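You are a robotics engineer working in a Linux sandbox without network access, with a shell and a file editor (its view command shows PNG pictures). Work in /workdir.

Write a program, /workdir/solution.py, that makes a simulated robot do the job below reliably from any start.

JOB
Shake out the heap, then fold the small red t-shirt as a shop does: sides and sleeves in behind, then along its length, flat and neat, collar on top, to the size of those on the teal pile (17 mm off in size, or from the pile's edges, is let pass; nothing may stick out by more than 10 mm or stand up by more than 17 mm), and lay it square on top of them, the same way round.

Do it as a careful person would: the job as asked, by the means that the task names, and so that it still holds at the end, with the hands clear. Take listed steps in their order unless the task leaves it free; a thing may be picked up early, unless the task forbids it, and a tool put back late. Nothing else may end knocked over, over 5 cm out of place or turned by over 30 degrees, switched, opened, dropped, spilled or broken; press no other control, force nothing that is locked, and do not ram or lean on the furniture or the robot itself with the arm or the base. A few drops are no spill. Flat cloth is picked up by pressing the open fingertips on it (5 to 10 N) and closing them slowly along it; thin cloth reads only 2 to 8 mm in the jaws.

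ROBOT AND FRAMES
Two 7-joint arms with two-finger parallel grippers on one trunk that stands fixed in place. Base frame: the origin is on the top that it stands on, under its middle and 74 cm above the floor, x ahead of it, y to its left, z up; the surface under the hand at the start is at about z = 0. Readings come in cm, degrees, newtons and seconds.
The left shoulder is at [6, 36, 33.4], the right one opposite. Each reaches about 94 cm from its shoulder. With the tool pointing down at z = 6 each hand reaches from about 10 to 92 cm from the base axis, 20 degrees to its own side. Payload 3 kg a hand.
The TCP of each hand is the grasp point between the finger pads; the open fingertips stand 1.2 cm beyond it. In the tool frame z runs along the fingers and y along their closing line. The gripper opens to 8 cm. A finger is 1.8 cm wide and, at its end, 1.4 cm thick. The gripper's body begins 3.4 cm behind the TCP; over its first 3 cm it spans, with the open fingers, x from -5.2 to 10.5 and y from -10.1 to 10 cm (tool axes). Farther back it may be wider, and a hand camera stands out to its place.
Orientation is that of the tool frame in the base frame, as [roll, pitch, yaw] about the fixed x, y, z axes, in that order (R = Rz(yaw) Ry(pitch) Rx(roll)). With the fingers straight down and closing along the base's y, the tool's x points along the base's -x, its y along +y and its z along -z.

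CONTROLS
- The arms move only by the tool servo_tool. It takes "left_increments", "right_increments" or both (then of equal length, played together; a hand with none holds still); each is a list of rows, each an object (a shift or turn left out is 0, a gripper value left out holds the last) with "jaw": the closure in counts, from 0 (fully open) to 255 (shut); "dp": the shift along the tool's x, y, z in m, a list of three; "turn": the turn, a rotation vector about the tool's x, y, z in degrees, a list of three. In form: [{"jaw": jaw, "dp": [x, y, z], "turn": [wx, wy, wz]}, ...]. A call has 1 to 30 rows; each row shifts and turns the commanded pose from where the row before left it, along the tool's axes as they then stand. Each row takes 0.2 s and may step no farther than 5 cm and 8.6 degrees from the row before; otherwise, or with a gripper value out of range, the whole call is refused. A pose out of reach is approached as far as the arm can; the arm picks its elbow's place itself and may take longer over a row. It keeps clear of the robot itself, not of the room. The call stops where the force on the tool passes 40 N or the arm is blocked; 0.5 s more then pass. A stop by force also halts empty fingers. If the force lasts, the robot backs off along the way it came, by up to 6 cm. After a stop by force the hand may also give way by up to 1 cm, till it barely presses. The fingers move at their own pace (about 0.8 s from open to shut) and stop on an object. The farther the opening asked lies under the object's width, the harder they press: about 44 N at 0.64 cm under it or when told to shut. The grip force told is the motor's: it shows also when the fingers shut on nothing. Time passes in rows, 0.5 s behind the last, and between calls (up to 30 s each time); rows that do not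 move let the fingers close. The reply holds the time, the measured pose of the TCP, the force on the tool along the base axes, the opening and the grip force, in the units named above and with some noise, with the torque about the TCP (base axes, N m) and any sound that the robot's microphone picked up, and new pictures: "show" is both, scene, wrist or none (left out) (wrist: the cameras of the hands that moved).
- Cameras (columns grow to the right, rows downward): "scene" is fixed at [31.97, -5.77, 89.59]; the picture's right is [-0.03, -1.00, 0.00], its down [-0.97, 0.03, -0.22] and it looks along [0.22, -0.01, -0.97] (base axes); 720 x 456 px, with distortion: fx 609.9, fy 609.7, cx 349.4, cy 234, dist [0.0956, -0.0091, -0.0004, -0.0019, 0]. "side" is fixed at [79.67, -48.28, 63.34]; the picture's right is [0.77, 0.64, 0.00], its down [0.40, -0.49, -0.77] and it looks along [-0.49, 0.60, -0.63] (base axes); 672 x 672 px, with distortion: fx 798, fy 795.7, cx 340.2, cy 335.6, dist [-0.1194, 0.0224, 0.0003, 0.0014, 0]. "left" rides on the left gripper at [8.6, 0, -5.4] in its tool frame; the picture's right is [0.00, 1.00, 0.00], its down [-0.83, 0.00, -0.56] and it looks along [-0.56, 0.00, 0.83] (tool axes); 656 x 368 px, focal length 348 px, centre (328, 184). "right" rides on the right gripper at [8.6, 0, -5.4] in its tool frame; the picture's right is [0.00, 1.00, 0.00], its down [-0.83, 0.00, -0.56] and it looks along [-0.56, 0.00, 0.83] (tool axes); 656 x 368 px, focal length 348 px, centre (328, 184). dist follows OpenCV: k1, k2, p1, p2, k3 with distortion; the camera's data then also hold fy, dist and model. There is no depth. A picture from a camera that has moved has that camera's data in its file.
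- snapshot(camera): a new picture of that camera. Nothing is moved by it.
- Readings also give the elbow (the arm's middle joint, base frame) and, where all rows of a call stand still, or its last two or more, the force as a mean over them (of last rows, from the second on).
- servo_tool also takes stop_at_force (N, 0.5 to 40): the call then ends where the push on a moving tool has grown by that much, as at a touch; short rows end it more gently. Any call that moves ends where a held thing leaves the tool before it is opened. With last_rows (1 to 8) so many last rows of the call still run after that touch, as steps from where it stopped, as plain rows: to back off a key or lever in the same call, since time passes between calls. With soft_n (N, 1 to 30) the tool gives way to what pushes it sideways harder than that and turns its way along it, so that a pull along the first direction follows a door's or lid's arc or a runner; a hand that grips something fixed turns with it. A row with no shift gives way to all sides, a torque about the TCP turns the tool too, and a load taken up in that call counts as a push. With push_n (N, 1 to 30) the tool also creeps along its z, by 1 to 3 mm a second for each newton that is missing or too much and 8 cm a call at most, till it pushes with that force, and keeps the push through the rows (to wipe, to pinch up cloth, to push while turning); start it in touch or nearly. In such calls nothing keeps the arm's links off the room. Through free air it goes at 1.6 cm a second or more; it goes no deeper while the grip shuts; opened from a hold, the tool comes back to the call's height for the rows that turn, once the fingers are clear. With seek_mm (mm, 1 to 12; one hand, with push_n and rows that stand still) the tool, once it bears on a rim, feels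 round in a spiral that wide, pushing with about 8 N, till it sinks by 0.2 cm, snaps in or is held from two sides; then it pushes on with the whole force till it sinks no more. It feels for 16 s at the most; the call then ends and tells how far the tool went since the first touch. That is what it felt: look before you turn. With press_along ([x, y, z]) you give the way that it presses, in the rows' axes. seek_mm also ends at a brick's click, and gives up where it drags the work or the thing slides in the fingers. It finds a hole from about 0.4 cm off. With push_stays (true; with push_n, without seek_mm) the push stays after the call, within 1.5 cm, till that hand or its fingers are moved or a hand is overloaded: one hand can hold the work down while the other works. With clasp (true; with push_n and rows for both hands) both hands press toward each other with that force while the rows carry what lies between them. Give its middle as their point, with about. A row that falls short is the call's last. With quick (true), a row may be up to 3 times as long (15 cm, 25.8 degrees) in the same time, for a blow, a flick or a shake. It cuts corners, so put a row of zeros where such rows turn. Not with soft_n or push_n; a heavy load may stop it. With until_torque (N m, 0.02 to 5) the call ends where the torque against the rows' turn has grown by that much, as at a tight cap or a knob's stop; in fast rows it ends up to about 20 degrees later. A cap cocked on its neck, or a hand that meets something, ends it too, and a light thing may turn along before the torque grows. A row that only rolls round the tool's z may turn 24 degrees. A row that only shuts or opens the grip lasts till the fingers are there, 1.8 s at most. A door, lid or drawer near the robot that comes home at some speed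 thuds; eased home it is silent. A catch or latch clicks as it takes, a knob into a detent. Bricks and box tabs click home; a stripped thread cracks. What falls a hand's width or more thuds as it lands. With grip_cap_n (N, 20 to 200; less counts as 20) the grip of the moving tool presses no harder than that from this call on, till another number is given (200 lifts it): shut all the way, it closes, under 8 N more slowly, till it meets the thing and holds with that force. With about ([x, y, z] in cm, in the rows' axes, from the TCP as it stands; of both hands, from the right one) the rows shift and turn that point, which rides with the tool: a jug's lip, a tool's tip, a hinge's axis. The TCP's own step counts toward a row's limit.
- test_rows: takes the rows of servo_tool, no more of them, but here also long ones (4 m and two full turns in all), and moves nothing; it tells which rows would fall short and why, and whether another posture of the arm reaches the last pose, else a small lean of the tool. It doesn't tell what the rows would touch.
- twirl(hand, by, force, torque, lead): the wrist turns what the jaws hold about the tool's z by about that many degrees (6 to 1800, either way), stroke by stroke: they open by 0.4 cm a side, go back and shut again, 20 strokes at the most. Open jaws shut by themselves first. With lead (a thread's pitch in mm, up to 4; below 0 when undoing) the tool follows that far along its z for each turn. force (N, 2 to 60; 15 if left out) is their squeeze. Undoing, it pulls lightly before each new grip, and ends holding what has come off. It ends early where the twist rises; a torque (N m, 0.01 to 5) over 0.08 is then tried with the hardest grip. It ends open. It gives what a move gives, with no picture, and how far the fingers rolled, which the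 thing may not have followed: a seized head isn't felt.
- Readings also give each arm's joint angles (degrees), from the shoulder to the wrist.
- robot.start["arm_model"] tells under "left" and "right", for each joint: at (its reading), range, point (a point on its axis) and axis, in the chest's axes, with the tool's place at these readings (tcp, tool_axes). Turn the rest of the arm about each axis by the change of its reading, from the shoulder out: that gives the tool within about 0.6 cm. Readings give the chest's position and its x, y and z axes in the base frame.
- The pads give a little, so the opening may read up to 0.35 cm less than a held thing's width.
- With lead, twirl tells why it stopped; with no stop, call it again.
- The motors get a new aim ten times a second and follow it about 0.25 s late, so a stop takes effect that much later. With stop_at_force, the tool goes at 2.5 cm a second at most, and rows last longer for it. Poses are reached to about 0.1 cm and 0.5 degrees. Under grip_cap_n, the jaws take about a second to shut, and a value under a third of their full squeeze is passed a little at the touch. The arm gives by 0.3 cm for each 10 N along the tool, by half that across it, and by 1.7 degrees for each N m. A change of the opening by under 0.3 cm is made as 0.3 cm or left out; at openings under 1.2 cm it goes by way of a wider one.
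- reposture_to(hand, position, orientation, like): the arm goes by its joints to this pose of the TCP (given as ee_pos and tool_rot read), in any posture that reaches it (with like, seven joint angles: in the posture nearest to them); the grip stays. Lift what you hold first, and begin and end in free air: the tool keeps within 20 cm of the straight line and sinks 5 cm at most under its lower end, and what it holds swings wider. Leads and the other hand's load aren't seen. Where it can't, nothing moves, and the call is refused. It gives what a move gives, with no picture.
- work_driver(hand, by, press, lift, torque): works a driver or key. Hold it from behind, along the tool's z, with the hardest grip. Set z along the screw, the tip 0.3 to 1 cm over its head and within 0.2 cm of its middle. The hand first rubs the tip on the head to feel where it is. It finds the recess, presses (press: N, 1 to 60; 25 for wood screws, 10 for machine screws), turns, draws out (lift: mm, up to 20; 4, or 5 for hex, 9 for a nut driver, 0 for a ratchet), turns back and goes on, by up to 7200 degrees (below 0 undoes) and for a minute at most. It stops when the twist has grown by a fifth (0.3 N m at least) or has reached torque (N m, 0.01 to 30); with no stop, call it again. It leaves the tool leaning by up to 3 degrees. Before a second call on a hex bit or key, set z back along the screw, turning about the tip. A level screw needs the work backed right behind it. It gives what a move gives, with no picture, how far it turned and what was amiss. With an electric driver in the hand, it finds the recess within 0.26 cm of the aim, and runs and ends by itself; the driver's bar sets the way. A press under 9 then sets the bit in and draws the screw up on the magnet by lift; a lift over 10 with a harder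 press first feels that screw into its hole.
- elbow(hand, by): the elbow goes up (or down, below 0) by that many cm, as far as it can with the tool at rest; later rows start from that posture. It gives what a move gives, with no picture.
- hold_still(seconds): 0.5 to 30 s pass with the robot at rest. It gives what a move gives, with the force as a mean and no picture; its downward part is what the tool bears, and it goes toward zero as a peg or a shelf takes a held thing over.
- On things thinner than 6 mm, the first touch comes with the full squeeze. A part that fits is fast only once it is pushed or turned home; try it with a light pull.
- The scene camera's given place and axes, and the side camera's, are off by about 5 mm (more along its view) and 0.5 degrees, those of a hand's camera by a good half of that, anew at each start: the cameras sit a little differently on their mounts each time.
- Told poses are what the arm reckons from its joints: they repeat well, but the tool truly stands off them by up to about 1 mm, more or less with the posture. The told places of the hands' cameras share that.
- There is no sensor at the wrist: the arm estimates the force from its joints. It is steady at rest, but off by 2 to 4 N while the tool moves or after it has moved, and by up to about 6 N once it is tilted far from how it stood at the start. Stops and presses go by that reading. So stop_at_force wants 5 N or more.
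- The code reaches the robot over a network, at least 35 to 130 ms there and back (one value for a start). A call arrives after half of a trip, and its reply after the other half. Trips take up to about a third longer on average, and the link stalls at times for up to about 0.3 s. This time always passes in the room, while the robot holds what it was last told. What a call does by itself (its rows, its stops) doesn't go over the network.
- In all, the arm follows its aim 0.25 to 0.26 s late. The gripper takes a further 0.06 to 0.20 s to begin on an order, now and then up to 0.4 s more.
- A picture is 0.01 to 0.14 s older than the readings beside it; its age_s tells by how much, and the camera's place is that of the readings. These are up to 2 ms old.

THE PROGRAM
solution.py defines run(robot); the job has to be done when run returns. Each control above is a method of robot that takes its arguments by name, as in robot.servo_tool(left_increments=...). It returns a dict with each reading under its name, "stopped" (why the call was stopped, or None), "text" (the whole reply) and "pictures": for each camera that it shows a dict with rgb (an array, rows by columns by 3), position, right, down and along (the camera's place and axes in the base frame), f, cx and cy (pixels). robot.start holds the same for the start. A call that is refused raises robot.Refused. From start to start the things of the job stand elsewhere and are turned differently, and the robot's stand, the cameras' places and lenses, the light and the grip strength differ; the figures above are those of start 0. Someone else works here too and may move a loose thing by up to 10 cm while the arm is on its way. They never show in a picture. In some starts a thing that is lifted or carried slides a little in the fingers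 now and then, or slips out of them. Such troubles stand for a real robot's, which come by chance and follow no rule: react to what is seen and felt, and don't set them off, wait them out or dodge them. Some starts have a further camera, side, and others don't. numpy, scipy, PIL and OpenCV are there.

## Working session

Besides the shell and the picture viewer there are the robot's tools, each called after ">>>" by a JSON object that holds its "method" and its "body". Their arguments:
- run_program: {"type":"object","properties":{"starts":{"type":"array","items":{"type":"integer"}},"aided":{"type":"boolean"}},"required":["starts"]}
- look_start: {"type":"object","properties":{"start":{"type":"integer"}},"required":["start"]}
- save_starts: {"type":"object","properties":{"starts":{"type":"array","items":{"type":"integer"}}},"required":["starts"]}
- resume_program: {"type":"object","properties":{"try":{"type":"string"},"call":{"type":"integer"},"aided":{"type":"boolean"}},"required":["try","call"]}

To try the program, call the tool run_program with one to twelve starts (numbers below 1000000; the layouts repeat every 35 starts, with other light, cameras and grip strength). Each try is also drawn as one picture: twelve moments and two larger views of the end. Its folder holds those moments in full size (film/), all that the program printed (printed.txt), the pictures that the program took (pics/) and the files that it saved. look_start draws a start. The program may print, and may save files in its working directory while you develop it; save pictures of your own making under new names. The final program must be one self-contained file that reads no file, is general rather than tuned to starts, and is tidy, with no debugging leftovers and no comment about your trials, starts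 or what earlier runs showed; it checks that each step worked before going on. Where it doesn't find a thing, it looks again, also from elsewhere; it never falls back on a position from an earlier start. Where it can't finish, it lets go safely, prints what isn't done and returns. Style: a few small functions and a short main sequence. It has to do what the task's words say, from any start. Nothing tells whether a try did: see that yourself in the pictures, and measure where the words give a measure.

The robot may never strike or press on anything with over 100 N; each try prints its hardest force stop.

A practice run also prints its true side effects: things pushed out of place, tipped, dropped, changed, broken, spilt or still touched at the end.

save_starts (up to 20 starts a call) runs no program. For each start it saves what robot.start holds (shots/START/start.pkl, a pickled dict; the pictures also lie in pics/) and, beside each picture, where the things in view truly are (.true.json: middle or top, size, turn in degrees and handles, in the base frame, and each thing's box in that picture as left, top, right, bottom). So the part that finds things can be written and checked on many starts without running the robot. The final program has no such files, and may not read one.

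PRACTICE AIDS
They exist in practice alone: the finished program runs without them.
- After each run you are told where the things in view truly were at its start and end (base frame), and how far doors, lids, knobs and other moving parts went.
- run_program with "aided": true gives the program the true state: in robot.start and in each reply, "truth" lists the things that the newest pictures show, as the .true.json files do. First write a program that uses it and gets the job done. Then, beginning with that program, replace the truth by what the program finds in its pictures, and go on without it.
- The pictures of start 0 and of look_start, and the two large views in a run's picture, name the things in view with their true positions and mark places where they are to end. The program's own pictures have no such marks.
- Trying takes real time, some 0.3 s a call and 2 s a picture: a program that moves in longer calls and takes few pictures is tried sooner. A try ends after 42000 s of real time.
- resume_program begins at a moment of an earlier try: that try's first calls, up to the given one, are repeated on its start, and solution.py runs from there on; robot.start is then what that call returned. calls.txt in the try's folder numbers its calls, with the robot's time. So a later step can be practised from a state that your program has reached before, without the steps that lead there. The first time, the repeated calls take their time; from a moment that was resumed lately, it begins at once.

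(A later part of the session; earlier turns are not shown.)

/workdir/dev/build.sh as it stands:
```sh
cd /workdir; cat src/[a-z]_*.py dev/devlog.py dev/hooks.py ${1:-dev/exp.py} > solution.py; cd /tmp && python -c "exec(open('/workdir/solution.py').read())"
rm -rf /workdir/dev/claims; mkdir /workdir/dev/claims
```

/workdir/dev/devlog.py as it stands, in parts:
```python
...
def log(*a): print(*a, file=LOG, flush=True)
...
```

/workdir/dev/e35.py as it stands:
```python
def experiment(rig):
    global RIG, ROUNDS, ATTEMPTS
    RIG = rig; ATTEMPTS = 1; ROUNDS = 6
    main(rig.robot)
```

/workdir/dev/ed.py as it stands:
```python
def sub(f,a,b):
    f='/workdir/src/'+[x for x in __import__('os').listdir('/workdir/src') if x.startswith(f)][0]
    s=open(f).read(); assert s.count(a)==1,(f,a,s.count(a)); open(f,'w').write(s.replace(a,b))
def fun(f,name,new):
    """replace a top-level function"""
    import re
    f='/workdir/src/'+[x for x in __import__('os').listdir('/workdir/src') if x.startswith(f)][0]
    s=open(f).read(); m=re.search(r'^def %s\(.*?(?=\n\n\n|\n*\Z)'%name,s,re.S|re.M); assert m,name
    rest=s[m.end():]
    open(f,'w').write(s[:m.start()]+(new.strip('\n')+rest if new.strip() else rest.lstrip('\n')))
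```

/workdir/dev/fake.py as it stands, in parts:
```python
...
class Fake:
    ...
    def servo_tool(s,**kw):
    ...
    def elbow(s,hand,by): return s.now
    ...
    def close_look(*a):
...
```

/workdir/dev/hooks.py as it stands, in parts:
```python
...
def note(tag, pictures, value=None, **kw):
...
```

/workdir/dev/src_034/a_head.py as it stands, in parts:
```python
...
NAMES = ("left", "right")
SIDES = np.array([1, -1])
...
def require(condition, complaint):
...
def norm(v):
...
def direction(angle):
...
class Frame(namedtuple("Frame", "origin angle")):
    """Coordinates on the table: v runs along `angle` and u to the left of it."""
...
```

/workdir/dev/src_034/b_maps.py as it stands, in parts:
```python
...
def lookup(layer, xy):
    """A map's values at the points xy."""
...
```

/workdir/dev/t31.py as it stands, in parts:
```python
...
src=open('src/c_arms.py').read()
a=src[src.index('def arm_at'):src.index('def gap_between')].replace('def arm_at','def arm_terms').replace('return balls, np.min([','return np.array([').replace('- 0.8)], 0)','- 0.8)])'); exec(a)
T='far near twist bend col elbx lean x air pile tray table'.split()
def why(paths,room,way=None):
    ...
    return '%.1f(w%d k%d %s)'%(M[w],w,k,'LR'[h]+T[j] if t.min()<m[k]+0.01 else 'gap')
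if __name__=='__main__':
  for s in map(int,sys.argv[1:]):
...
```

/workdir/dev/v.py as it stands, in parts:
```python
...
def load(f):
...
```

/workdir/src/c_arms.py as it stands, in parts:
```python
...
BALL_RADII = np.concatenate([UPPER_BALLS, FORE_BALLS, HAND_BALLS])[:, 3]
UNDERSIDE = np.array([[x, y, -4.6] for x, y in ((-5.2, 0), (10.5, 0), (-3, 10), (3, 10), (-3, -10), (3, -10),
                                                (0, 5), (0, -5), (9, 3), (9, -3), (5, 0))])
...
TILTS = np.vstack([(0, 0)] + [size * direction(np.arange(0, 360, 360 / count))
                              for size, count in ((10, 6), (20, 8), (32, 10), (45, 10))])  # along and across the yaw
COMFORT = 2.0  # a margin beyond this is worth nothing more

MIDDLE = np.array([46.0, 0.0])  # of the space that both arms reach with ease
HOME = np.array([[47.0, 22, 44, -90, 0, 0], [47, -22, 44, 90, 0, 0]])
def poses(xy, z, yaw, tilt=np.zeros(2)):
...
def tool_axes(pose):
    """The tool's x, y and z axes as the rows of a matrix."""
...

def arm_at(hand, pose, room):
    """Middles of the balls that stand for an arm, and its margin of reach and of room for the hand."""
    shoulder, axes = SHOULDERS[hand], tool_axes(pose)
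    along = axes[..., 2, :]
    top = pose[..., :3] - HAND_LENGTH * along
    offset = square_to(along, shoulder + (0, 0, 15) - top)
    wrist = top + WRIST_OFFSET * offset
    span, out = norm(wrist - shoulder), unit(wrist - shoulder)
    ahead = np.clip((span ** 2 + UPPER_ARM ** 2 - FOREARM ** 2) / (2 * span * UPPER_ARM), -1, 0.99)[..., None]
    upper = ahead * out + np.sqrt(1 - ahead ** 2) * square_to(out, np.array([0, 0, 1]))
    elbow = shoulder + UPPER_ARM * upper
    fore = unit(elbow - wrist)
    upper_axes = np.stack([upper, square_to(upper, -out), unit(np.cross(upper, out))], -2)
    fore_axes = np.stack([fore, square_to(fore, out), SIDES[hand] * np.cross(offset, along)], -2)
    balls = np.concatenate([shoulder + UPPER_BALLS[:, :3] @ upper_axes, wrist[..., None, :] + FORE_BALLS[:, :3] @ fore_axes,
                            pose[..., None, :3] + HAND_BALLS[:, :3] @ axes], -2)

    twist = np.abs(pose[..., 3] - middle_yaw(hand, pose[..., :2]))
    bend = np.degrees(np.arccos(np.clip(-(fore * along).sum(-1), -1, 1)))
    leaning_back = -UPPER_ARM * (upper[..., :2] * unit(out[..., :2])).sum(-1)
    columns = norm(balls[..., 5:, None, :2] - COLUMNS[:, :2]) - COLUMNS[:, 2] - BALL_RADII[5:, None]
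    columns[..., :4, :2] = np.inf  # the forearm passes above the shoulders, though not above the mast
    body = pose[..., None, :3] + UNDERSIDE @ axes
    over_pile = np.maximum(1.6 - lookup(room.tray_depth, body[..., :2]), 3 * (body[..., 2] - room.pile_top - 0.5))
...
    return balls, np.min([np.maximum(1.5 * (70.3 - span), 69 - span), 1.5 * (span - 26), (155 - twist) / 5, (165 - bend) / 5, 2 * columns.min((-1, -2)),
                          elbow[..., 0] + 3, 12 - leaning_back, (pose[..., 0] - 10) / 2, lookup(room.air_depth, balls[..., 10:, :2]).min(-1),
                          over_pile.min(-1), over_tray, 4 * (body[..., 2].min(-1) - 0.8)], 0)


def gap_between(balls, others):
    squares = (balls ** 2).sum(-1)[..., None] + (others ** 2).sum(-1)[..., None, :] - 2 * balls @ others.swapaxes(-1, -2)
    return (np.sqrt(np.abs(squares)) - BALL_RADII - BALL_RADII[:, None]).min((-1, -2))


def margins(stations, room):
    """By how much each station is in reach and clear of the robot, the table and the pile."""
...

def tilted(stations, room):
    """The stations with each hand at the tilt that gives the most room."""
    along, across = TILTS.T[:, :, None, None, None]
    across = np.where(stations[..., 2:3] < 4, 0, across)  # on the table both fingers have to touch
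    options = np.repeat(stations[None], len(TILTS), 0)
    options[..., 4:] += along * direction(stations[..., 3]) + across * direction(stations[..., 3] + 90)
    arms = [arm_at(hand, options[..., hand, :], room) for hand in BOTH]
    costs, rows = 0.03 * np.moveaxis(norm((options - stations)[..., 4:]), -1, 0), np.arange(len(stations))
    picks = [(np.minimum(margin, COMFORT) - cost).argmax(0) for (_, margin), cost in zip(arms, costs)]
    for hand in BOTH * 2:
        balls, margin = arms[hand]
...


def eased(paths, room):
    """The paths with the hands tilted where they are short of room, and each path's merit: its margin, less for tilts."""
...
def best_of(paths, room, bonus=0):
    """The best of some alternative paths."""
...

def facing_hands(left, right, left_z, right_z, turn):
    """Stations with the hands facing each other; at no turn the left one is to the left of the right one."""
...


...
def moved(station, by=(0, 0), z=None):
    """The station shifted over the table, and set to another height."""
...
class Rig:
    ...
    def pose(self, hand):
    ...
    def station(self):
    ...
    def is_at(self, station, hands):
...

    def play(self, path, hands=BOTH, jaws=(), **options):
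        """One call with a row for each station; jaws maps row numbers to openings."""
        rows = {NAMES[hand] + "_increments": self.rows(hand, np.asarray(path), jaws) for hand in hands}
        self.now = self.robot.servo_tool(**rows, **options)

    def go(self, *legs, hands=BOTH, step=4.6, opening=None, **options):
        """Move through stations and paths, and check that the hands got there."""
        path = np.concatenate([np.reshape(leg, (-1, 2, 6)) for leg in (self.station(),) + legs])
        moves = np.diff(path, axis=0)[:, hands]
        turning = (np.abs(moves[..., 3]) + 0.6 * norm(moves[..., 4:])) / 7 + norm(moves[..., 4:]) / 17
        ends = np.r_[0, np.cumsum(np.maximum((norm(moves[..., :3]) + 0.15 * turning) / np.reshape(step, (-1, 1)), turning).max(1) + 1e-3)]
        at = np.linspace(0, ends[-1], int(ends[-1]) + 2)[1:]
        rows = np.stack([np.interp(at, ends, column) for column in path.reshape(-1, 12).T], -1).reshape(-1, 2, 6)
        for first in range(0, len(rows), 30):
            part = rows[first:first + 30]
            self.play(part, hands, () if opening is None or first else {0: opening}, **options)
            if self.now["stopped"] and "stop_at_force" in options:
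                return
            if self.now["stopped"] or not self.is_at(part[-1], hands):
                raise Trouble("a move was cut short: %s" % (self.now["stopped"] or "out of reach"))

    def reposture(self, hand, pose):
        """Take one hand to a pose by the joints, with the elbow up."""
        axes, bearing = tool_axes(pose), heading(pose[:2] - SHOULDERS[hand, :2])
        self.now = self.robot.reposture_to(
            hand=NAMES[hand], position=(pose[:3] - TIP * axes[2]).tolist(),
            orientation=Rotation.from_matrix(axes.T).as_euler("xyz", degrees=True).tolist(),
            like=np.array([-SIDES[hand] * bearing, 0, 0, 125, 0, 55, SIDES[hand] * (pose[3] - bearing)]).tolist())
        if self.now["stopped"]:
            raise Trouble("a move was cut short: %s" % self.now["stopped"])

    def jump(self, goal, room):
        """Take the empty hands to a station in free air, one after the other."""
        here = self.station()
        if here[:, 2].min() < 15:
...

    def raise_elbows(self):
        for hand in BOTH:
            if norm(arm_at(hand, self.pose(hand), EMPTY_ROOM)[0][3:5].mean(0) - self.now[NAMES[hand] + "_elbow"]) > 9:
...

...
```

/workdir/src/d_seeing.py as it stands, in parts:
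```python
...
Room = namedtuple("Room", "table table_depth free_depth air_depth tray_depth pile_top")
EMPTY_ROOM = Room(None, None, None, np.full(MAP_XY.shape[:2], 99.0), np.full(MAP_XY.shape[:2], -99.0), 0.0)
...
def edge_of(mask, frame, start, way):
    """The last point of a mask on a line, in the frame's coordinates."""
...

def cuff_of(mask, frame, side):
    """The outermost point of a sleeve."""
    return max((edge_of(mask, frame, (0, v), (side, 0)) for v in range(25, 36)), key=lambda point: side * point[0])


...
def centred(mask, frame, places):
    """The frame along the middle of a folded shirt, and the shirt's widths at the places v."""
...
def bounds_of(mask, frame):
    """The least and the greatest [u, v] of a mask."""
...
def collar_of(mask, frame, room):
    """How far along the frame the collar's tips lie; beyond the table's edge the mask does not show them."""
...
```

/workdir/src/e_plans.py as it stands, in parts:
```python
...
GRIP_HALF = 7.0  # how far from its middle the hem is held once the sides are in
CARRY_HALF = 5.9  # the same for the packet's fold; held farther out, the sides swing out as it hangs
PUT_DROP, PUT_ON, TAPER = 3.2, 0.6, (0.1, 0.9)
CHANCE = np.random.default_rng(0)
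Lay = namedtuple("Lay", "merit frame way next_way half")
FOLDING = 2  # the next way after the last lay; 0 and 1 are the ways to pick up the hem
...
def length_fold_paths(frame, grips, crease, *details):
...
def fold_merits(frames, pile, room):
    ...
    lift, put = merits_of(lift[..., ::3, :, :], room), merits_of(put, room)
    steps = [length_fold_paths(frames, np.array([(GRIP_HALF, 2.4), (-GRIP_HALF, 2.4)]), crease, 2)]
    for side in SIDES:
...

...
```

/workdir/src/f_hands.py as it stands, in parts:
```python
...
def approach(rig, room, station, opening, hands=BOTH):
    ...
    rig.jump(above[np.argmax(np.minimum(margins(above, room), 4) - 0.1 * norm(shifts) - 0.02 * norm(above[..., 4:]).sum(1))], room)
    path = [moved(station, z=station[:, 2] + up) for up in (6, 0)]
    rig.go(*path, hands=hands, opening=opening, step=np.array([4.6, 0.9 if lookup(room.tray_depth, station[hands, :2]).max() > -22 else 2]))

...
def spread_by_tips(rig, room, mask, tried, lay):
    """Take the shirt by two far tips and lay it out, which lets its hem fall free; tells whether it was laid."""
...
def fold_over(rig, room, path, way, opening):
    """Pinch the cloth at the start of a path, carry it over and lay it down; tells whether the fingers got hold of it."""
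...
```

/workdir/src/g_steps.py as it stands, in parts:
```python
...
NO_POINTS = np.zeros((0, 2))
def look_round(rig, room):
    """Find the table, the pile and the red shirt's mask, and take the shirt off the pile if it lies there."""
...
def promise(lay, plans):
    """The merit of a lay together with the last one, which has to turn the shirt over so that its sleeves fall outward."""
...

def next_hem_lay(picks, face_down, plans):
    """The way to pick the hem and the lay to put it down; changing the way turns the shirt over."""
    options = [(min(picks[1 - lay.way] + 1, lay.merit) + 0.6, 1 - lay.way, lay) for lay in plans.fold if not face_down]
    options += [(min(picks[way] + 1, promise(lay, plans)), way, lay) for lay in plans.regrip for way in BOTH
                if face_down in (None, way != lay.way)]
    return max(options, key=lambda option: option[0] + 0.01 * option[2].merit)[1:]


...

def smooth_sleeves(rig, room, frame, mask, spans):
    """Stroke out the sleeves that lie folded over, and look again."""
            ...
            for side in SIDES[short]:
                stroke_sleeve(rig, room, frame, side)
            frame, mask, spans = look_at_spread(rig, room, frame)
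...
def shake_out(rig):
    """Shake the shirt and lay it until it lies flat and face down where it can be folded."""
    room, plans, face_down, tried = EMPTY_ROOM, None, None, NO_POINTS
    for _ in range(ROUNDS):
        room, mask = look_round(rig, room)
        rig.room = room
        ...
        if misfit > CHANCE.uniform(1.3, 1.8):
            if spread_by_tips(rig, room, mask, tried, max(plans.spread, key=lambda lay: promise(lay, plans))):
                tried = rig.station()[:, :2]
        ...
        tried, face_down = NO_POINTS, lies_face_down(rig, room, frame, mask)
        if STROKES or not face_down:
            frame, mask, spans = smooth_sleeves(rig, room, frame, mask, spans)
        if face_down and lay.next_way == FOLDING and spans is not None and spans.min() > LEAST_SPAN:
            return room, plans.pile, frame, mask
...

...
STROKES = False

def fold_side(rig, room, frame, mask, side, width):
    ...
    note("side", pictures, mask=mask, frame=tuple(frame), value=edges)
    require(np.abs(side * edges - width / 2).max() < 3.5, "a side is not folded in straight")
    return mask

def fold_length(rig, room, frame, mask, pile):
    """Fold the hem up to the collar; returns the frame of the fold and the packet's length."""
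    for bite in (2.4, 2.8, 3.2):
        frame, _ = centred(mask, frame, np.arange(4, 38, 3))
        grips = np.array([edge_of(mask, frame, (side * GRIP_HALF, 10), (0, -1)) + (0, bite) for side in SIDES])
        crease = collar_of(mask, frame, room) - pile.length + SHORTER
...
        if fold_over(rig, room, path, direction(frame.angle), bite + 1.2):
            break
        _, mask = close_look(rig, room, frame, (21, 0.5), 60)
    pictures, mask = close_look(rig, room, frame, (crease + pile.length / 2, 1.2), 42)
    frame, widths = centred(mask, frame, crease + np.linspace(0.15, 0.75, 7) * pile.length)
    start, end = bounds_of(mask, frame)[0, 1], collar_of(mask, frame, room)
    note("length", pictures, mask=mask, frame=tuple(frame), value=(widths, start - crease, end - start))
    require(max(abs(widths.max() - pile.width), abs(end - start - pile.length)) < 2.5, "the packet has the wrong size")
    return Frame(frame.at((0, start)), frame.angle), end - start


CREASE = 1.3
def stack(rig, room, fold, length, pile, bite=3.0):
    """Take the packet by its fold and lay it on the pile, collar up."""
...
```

View /workdir/viz/a.jpg

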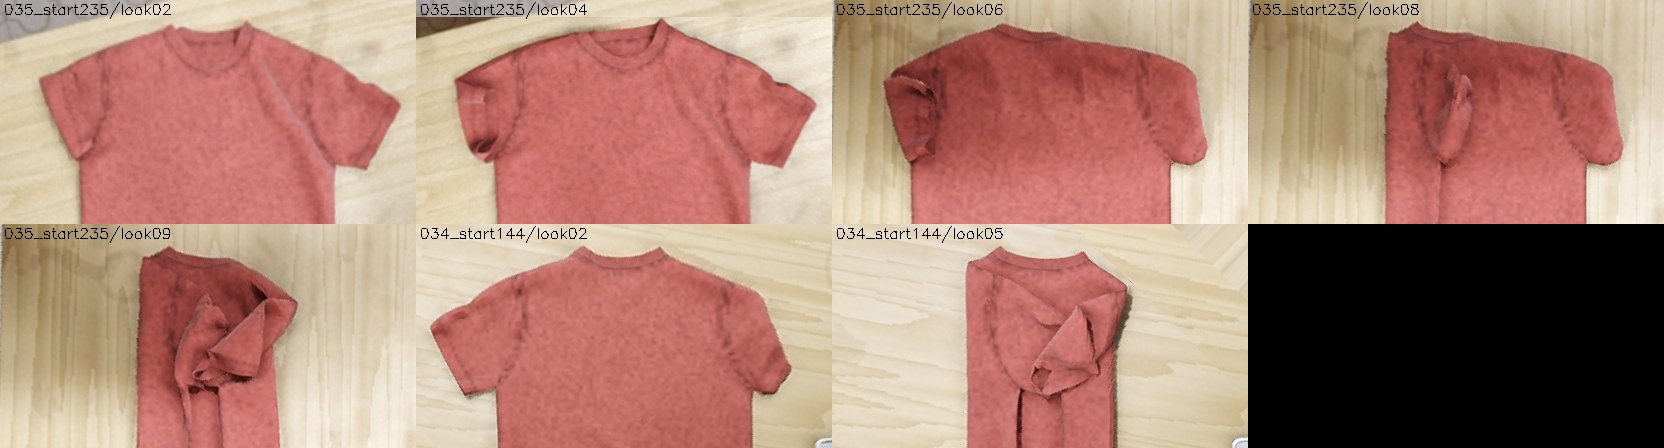

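```bash
cd /workdir && cat > /tmp/q.py <<'EOF'
exec(open('dev/t31.py').read().split("if __name__")[0])
r=pickle.load(open('runs/035_start230/room.pkl','rb')); room=Room(*r['room']); d=pickle.load(open('runs/035_start230/look05.pkl','rb')); mask=d['mask']; frame=Frame(*d['frame'])
frame,_=centred(mask,frame,np.arange(4,38,3)); grips=np.array([edge_of(mask, frame, (side * GRIP_HALF, 10), (0, -1)) + (0, 2.4) for side in SIDES]); print(frame,grips)
P,M=eased(length_fold_paths(frame,grips,20.5,9,3.6),room); print(M,margins(P[0],room),why(length_fold_paths(frame,grips,20.5,9,3.6),room)); print(P[0,:3].reshape(3,12))
EOF
python /tmp/q.py; cat dev/fake.py | head -60
```

```text
Frame(origin=array([17.1,  2.5]), angle=np.float64(-27.813116202089944)) [[ 7.   0.8]
 [-7.   0.6]]
[ -2.9 -13.4] [-2.6  2.4  2.   2.7  2.4  2.4  3.4  2.2  0.6  1.8] -2.9(w0 k0 Rcol)
[[  19.4    9.1    0.  -117.8    6.6   12.5   12.8   -3.2    0.    62.2    4.6    8.7]
 [  22.4    7.6    6.7 -117.8  -28.7  -14.1   15.7   -4.7    6.8   62.2   -4.7   -8.8]
 [  26.1    5.6   10.6 -117.8  -28.7  -14.1   19.5   -6.7   10.6   62.2   -4.7   -8.8]]
"""Kinematic stand-in that replays saved pictures: catches coding errors before a run."""
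import sys,pickle,os,numpy as np
from scipy.spatial.transform import Rotation
class Fake:
    class Refused(Exception): pass
    def __init__(s,k):
        s.start=pickle.load(open(f'/workdir/shots/{k}/start.pkl','rb')); s.d=pickle.load(open(f'/workdir/data/s{k}.pkl','rb')); s.start['truth']=s.d['start']
        s.now={k:v for k,v in s.start.items() if k!='pictures'}
    def servo_tool(s,**kw):
        r=dict(s.now); r['stopped']=None
        for h in ('left','right'):
            p=np.array(r[h+'_ee_pos'],float); R=Rotation.from_euler('xyz',r[h+'_tool_rot'],degrees=True); rows=kw.get(h+'_increments',[]); assert len(rows)<=30
            for row in rows:
                k=3 if kw.get('quick') else 1
                assert np.linalg.norm(row['dp'])<=0.05*k and np.linalg.norm(row['turn'])<=8.6*k,(row,np.linalg.norm(row['turn']))
                p=p+R.apply(row['dp'])*100; R=R*Rotation.from_rotvec(row['turn'],degrees=True)
                if 'jaw' in row: r[h+'_finger_gap']=max(8*(1-row['jaw']/255),0.3)
                if 'stop_at_force' in kw and p[2]<5.9 and p[1]>5 and len(kw)==2 and r[h+'_finger_gap']<1: r['stopped']='touch'; break
            r[h+'_ee_pos']=p.tolist(); r[h+'_tool_rot']=R.as_euler('xyz',degrees=True).tolist()
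        r['clock']=round(r['clock']+0.5+0.2*len(kw.get('left_increments') or kw.get('right_increments')),1); s.now=r; return r
    def reposture_to(s,hand,position,orientation,like):
        s.now=dict(s.now,stopped=None,**{hand+'_ee_pos':position,hand+'_tool_rot':orientation}); return s.now
    def elbow(s,hand,by): return s.now
    def hold_still(s,seconds): return s.now
    def snapshot(s,camera):
        p=np.array(s.now[camera+'_ee_pos']); R=Rotation.from_euler('xyz',s.now[camera+'_tool_rot'],degrees=True)
        c=p+R.apply([8.6,0,-5.4]); a=R.apply([-0.56,0,0.83])
        return dict(pictures={camera:min(s.d['views'],key=lambda v:np.linalg.norm(v['position']-c)+30*np.linalg.norm(v['along']-a))},truth=s.d['start'])
os.chdir('/tmp'); G={}; exec(compile(open('/workdir/solution.py').read(),'/workdir/solution.py','exec'),G)
if sys.argv[1]=='all':
    def L(f):
        d=pickle.load(open(f'/workdir/runs/{f}.pkl','rb'))
        for p in d['pictures']: p['rgb']=p['rgb'].astype(np.float32)
        return d
    sv=G['survey']; n=[0]
    def survey(rig,room,aside=0):
        r=sv(rig,room); n[0]+=1
        return r if n[0]<3 else [dict(p,rgb=p['rgb']*np.float32([200,176,140])-4) for p in L('012_start11/look00')['pictures']]
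    G['survey']=survey; seq=iter(['012_start11/look01','016_start11/look01','016_start11/look03','016_start11/look04','016_start11/look05'])
    def close_look(*a):
        fr=sys._getframe(1); n=fr.f_code.co_name
        f={'look_at_spread':'012_start11/look01','fold_length':'016_start11/look04','check_stack':'016_start11/look05'}.get(n) or ('016_start11/look04' if a[4]<50 else '016_start11/look01' if fr.f_locals.get('side')==1 else '016_start11/look03')
        d=L(f); return d['pictures'],d['mask']
    G['close_look']=close_look; ov=G['opposite_views']
    G['opposite_views']=lambda rig,room,t,a,d,s: L('012_start11/look02')['pictures'] if d==32 else ov(rig,room,t,a,d,s)
    G['next_hem_lay']=lambda p,f,plans:(0,plans.fold[0]._replace(frame=G['Frame'](*L('012_start11/look01')['frame']))); G['facing_hook']=lambda f,s:True; G['LEAST_SPAN']=10; sys.argv=['','11']
for k in sys.argv[1:]: G['run'](Fake(int(k))); print()
```

```bash
cd /workdir && cat > /tmp/ed4.py <<'EOF'
exec(open('/workdir/dev/ed.py').read())
s=open('/workdir/src/c_arms.py').read()
a=s.index("    body = pose[..., None, :3] + UNDERSIDE @ axes\n"); b=s.index("def gap_between")
s=s[:a]+'''    return balls, np.min([np.maximum(1.5 * (70.3 - span), 69 - span), 1.5 * (span - 26), (155 - twist) / 5, (165 - bend) / 5,
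                          2 * columns.min((-1, -2)), elbow[..., 0] + 3, 12 - leaning_back, (pose[..., 0] - 10) / 2,
                          lookup(room.air_depth, balls[..., 10:, :2]).min(-1), hand_room(pose, room)], 0)


'''+s[b:]
s=s.replace('def arm_at(hand, pose, room):','''def hand_room(pose, room):
    """The margin by which a hand keeps off the pile, the tray and the table."""
    body = pose[..., None, :3] + UNDERSIDE @ tool_axes(pose)
    over_pile = np.maximum(1.6 - lookup(room.tray_depth, body[..., :2]), 3 * (body[..., 2] - room.pile_top - 0.5))
    over_tray = np.maximum(-2 * lookup(room.tray_depth, pose[..., :2]) - 7, 3 * (pose[..., 2] - room.pile_top + 1))
    return np.min([over_pile.min(-1), over_tray, 4 * (body[..., 2].min(-1) - 0.8)], 0)


def arm_at(hand, pose, room):''')
s=s.replace("UNDERSIDE = np.array(","BALL_DOUBTS = np.r_[[3] * 8, 2.5, 0.5, [0] * 8]  # the robot picks its elbows' places itself\nUNDERSIDE = np.array(")
s=s.replace("    return (np.sqrt(np.abs(squares)) - BALL_RADII - BALL_RADII[:, None]).min((-1, -2))","    return (np.sqrt(np.abs(squares)) - np.add.outer(*[BALL_RADII + BALL_DOUBTS] * 2)).min((-1, -2))")
s=s.replace('''def facing_hands(''','''def cut(path, hands, step):
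    """Stations along a path, from its start on, each within a row's step of the one before."""
    moves = np.diff(path, axis=0)[:, hands]
    turning = (np.abs(moves[..., 3]) + 0.6 * norm(moves[..., 4:])) / 7 + norm(moves[..., 4:]) / 17
    ends = np.r_[0, np.cumsum(np.maximum((norm(moves[..., :3]) + 0.15 * turning) / step, turning).max(1) + 1e-3)]
    at = np.linspace(0, ends[-1], int(ends[-1]) + 2)[1:]
    return np.stack([np.interp(at, ends, column) for column in path.reshape(-1, 12).T], -1).reshape(-1, 2, 6)


def variants(path, room, hands, scatter):
    """A path with its own and with evenly changing tilts, varied by the scatter; the most promising first."""
    k, count = np.linspace(0, 1, len(path) + 1)[1:, None, None], 20 if scatter else 1
    amid, at_end = CHANCE.normal(0, scatter, (2, 2 * count, 1, 2, 2))
    change = amid * np.minimum(1, 5 * np.minimum(k, 1 - k)) + 0.6 * at_end * k
    paths = np.repeat(path[None], 2 * count, 0)
    paths[count:, ..., 4:] = np.linspace(path[0, :, 4:], path[-1, :, 4:], len(path))
    paths = np.where(np.isin(BOTH, hands)[:, None], leant(paths, change), path)
    paths = paths[(hand_room(paths, room) > np.minimum(hand_room(path, room), 0) - 0.1).all((1, 2))]
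    wobble = norm(np.diff(paths[..., 4:], axis=1)).sum((1, 2))
    return paths[np.argsort(0.015 * wobble - np.minimum(margins(paths, room), COMFORT).min(1))[:6]]


def facing_hands(''')
s=s.replace('''def tilted(stations, room):
    """The stations with each hand at the tilt that gives the most room."""
    along, across = TILTS.T[:, :, None, None, None]
    across = np.where(stations[..., 2:3] < 4, 0, across)  # on the table both fingers have to touch
    options = np.repeat(stations[None], len(TILTS), 0)
    options[..., 4:] += along * direction(stations[..., 3]) + across * direction(stations[..., 3] + 90)
''','''def leant(pose, tilt):
    """The pose tilted farther along its yaw and across it; on the table, where both fingers have to touch, only along."""
    along, across = tilt[..., :1], np.where(pose[..., 2:3] < 4, 0, tilt[..., 1:])
    return poses(pose, pose[..., 2], pose[..., 3],
                 pose[..., 4:] + along * direction(pose[..., 3]) + across * direction(pose[..., 3] + 90))


def tilted(stations, room):
    """The stations with each hand at the tilt that gives the most room."""
    options = leant(stations, TILTS[:, None, None])
''')
a=s.index("    def play(self"); b=s.index("    def reposture(self")
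s=s[:a]+'''    def play(self, path, hands=BOTH, jaws=(), **options):
        """One call with a row for each station; jaws maps row numbers to openings."""
        rows = {NAMES[hand] + "_increments": self.rows(hand, np.asarray(path), jaws) for hand in hands}
        self.now = self.robot.servo_tool(**rows, **options)

    def passable(self, path, hands, scatters):
        """The first variant of a path that the robot reckons it can follow, or else the path itself."""
        for scatter in scatters:
            for variant in variants(path, self.room, hands, scatter):
                some = variant[np.linspace(0, len(path) - 1, min(len(path), 30)).astype(int)]
                reply = self.robot.test_rows(**{NAMES[hand] + "_increments": self.rows(hand, some, ()) for hand in hands})
                if "would fall short" not in reply["text"]:
                    return variant
        return path

    def go(self, *legs, hands=BOTH, step=4.6, opening=None, **options):
        """Move through stations and paths; where an arm falls short, go on from there with other tilts."""
        path, scatters, hitches = np.concatenate([np.reshape(leg, (-1, 2, 6)) for leg in legs]), (0, 7, 14), 0
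        while len(path):
            here = self.station()[None]
            path = self.passable(cut(np.concatenate([here, path]), hands, step), hands, scatters)
            path = cut(np.concatenate([here, path]), hands, step)
            self.play(path[:30], hands, () if opening is None else {0: opening}, **options)
            done, stop = len(path[:30]), self.now["stopped"]
            if stop and "arm near" not in stop:
                return require("stop_at_force" in options, "a move was cut short: " + stop)
            if stop or not self.is_at(path[done - 1], hands):
                done, hitches = norm((path[:30] - self.station())[:, hands, :3]).sum(1).argmin() + 1, hitches + 1
                require(hitches < 6, "a move is out of reach")
                done, scatters = min(done, len(path) - 1), (7, 14)
                self.raise_elbows(hands)
            path = path[done:]

'''+s[b:]
s=s.replace('''    def raise_elbows(self):
        for hand in BOTH:''','''    def raise_elbows(self, hands=BOTH):
        for hand in hands:''')
s=s.replace("COMFORT = 2.0  # a margin beyond this is worth nothing more\n","COMFORT = 2.0  # a margin beyond this is worth nothing more\nCHANCE = np.random.default_rng(0)\n")
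open('/workdir/src/c_arms.py','w').write(s)
sub('e',"CHANCE = np.random.default_rng(0)\n","")
sub('e',"np.array([(GRIP_HALF, 2.4), (-GRIP_HALF, 2.4)])","np.array([(GRIP_HALF, 1.2), (-GRIP_HALF, 1.2)])")
sub('e',"3.2, 0.6, (0.1, 0.9)","3.2, 0.7, (-0.1, 1.0)")
sub('f',"""    path = [moved(station, z=station[:, 2] + up) for up in (6, 0)]
    rig.go(*path, hands=hands, opening=opening, step=np.array([4.6, 0.9 if lookup(room.tray_depth, station[hands, :2]).max() > -22 else 2]))""",
"""    if lookup(room.tray_depth, station[hands, :2]).max() > -20:
        rig.go(moved(station, z=station[:, 2] + 5), hands=hands, opening=opening)
        rig.go(station, hands=hands, step=0.9)
    else:
        rig.go(moved(station, z=station[:, 2] + 3), station, hands=hands, opening=opening)""")
fun('f','stroke_sleeve',''); fun('g','smooth_sleeves','')
sub('g',"""        if STROKES or not face_down:
            frame, mask, spans = smooth_sleeves(rig, room, frame, mask, spans)
""","")
sub('g',"and spans is not None and spans.min()","and spans.min()")
sub('g',"ROUNDS, THICK, FULL_SPAN, LEAST_SPAN, SHORTER = 8, 1.5, 22.2, 18.5, 1.0\nSTROKES = False","ROUNDS, THICK, LEAST_SPAN, SHORTER = 8, 1.5, 17.8, 1.6")
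fun('d','cuff_of','''def cuff_of(mask, frame, side):
    """The upper, outer corner of a sleeve, also where its end lies doubled over."""
    return max((edge_of(mask, frame, (0, v), (side, 0)) for v in range(29, 36)), key=lambda point: point @ (side, 0.5))
''')
fun('g','fold_length','''def fold_length(rig, room, frame, mask, pile):
    """Fold the hem up to the collar; returns the frame of the fold and the packet's length."""
    for bite in (2.4, 2.8, 3.2):
        frame, _ = centred(mask, frame, np.arange(4, 38, 3))
        grips = np.array([edge_of(mask, frame, (side * GRIP_HALF, 10), (0, -1)) + (0, bite) for side in SIDES])
        end = collar_of(mask, frame, room)
        crease = end - pile.length + SHORTER
        path = best_of(length_fold_paths(frame, grips, crease - CREASE, 9, bite + 1.2), room)
        if fold_over(rig, room, path, direction(frame.angle), bite + 1.2):
            break
        _, mask = close_look(rig, room, frame, (21, 0.5), 60)
    pictures, mask = close_look(rig, room, frame, (crease + pile.length / 2, 1.2), 42)
    frame, widths = centred(mask, frame, crease + np.linspace(0.15, 0.75, 7) * pile.length)
    start, top = bounds_of(mask, frame)[:, 1]
    note("length", pictures, mask=mask, frame=tuple(frame), value=(widths, top - end, start - crease, end - start))
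    require(max(abs(widths.max() - pile.width), abs(start - crease), top - end - 1) < 2, "the packet has the wrong size")
    return Frame(frame.at((0, start)), frame.angle), end - start
''')
sub('g',"require(np.abs(side * edges - width / 2).max() < 3.5,","require(np.abs(side * edges - width / 2).max() < 2.5,")
EOF
python /tmp/ed4.py; grep -h "NOTE side" runs/035*/log.txt | cut -c11-60 | paste - - ; grep -h "NOTE length" runs/035*/log.txt | cut -c13-90
sed -i "s/    def elbow(s,hand,by): return s.now/    def elbow(s,hand,by): return s.now\n    def test_rows(s,**kw): return dict(text='would fall short' if np.random.rand()<0.5 else 'ok')/" dev/fake.py
sed -i "s/.replace('- 0.8)\], 0)','- 0.8)\])')/.replace('room)], 0)','room)])')/; s/air pile tray table/air hand/" dev/t31.py
python - <<'EOF'
s=open('/workdir/dev/devlog.py').read()
s=s.replace("            return r\n        return call","""            for k in r:
                if 'short' in k or 'out of reach' in k: log('SHORT', s.n, name[:4], k[0], str(r[k])[:40].split(' (')[0], str(r[k]).split('(', 1)[-1][:90])
            return r
        return call""")
open('/workdir/dev/devlog.py','w').write(s)
EOF
(python dev/t9.py 0 2 4 5 15 16 > /tmp/t9a.txt &  python dev/t9.py 18 20 25 26 27 9 > /tmp/t9b.txt; wait); cat /tmp/t9a.txt /tmp/t9b.txt; python - <<'EOF'
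import pickle,glob
for f in glob.glob('/workdir/runs/*/reach.pkl')[:1]:
    print({t[:100] for h,p,t in pickle.load(open(f,'rb')) if 'would fall short' not in t})
EOF
```

```text
165 [8.55 8.95 9.05 8.9 9.2] top 4.1	180 [-8.55 -9.05 -9.05 -9.1 -9.6] top 3.4
85 [7.95 8.45 8.75 8.8 9.1] top 2.5	100 [-8.3 -8.65 -8.8 -8.75 -9.1] top 3.5
82 [8.05 8.1 8.1 7.9 7.4] top 3.1	97 [-8.2 -8.85 -9.15 -9.1 -9.45] top 3.6
83 [8.6 9.05 9.1 9.1 9.35] top 3.4	98 [-8.8 -8.85 -9.3 -8.85 -9.05] top 4.2
85 [8.6 8.75 8.8 8.9 8.75] top 3.8	100 [-8.2 -8.6 -8.75 -8.9 -9.25] top 4.2
86 [8.6 8.55 8.75 8.9 8.85] top 2.7	101 [-7.7 -7.75 -8.4 -8.65 -9.1] top 3.4
84 [8.3 8.45 8.15 8.25 8.35] top 3.5	99 [-8.1 -8.6 -8.85 -8.95 -9.45] top 3.5
86 [8.85 9 8.95 9.1 9.25] top 3.2	101 [-8.5 -8.55 -8.4 -8.65 -9.1] top 3.1
84 [8.45 9 9.25 9.2 9.4] top 2.9	99 [-8.5 -9 -9.05 -8.85 -9.3] top 3.6
130 [8.4 8.85 8.9 8.95 8.6] top 3.6	145 [-9.05 -9 -8.75 -8.3 -11.1] top 4.4
197 [[18.45 18.55 18.3 18.35 18.6 18.8 18.55] -0.27 20.77] top 3.8
116 [[18.2 17.95 18 18 17.95 18 18] -0.92 21.1] top 4.5
113 [[17.8 17.55 17.65 17.35 17.1 17 16.85] -0.14 20.98] top 4.4
114 [[18.45 18.25 18.25 18.25 18.5 18.5 18.35] -0.86 21.35] top 4.1
116 [[18.45 18.15 18.15 18.05 18.15 18.05 18.2] -0.5 21.32] top 4.0
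116 [[17.6 17.6 17.6 17.6 17.8 17.6 17.6] -0.69 21.28] top 4.0
162 [[17.45 17.25 17.05 17.25 18.85 19.25 17.05] -1 22.03] top 4.4
 0 25s  24  -0  -35:  0.7 /  49  10 -111: -1.8 | regrip [ 2.6 -0.6  1.8  2.4] spread [1.7 1.9 0.9 0.3] put [  2.1 -14.4]
 2 25s  22   1  -31:  1.5 /  50 -28  105: -1.2 | regrip [ 1.8 -0.5  2.   2.1] spread [ 0.6  0.9 -0.6 -1.5] put [  1.7 -15.9]
 4 18s  46 -40   91: -4.5 /  58   2 -100: -0.4 | regrip [ 3.3 -4.6  0.5  3.3] spread [ 1.9  3.3  2.9 -3.6] put [-22.3  -0.3]
 5 18s  23  -3  -37:  0.0 /  54  -2 -122: -5.1 | regrip [ 1.9 -3.  -0.9  0.2] spread [ 0.3  1.4 -0.6 -4.2] put [  1.3 -15.6]
15 24s  19  -1  -22:  1.1 /  47 -22  106: -0.9 | regrip [1.5 1.3 1.6 1.7] spread [-0.9 -0.7 -1.7 -1.7] put [  1.3 -15.8]
16 16s  34 -18   -3: -1.2 /  54  -3  -97: -3.9 | regrip [ 3.2 -5.8  0.5  3.3] spread [ 1.8  3.4  3.1 -3.9] put [ -1.3 -10.8]
18 18s  34 -21    2: -0.8 /  57  -3 -102: -4.3 | regrip [ 3.3 -6.4 -0.3  3.3] spread [ 1.1  3.3  3.  -5.8] put [-2.8 -8. ]
20 21s  17   1  -28: -0.7 /  46  12 -111: -2.6 | regrip [ 0.2 -1.2 -1.  -0.5] spread [-0.8 -0.3 -2.7 -2.4] put [  1.  -13.7]
25 24s  19  -0  -26:  0.3 /  46  16 -108: -1.6 | regrip [ 1.5 -0.4  1.1  2. ] spread [ 0.   0.2 -1.5 -1.5] put [  1.6 -18.4]
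26 22s  24  -3  -36:  0.5 /  45   2  -90: -4.1 | regrip [ 2.2 -1.9  1.4  1.9] spread [ 1.5  1.8 -0.6 -4.3] put [  1.8 -15.1]
27 25s  31 -25   62:  0.9 /  44 -19  102: -0.3 | regrip [2.7 1.  2.  2.3] spread [0.8 1.2 1.  0.3] put [ -6.1 -24.9]
 9 23s  19   0  -27:  0.6 /  48  12 -110: -1.9 | regrip [ 0.9 -0.6 -0.   1.9] spread [ 0.3  0.5 -0.2 -0.5] put [  1.7 -15.9]
{'every row is in reach'}
```

```bash
cd /workdir && cat > /tmp/ed5.py <<'EOF'
exec(open('/workdir/dev/ed.py').read())
fun('g','promise','''def promise(lay, plans, face_down=False):
    """The merit of a lay with those that follow; the last has to turn the shirt over, so that its sleeves fall outward."""
    if face_down:
        sequel = max(promise(later, plans) for later in plans.regrip if later.way != lay.next_way)
        return min(lay.merit, sequel) - 0.8
    return min(lay.merit, plans.fold[1 - lay.next_way].merit) + 0.05 * lay.merit
''')
fun('g','next_hem_lay','''def next_hem_lay(picks, face_down, plans):
    """The way to pick the hem and the lay to put it down; changing the way turns the shirt over."""
    options = [(min(picks[1 - lay.way] + 1, lay.merit) + 0.6, 1 - lay.way, lay) for lay in plans.fold if not face_down]
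    for lay, way in product(plans.regrip, BOTH):
        options.append((min(picks[way] + 1, promise(lay, plans, face_down == (way == lay.way))), way, lay))
    return max(options, key=lambda option: option[0] + 0.01 * option[2].merit)[1:]
''')
sub('g',"""    for _ in range(ROUNDS):
        room, mask = look_round(rig, room)""","""    for count in range(ROUNDS):
        room, mask = look_round(rig, rig.room)""")
sub('g',"    room, plans, face_down, tried = EMPTY_ROOM, None, None, NO_POINTS\n","    plans, face_down, tried = None, None, NO_POINTS\n")
sub('g',"""            if spread_by_tips(rig, room, mask, tried, max(plans.spread, key=lambda lay: promise(lay, plans))):""",
"""            lay = max(plans.spread, key=lambda lay: promise(lay, plans) if count < 2 else lay.merit + CHANCE.uniform(0, 1.5))
            if spread_by_tips(rig, room, mask, tried, lay):""")
EOF
python /tmp/ed5.py; sed -i 's/ATTEMPTS = 1; ROUNDS = 6/ATTEMPTS = 2; ROUNDS = 7/' dev/e35.py; sh dev/build.sh dev/e35.py && timeout 550 python dev/fake.py all 2>&1 | tail -8
```

```text
Setback: the shirt is not square on the pile
Setback: the shirt is not square on the pile
Not done: the red shirt does not lie neatly folded on the pile.
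```

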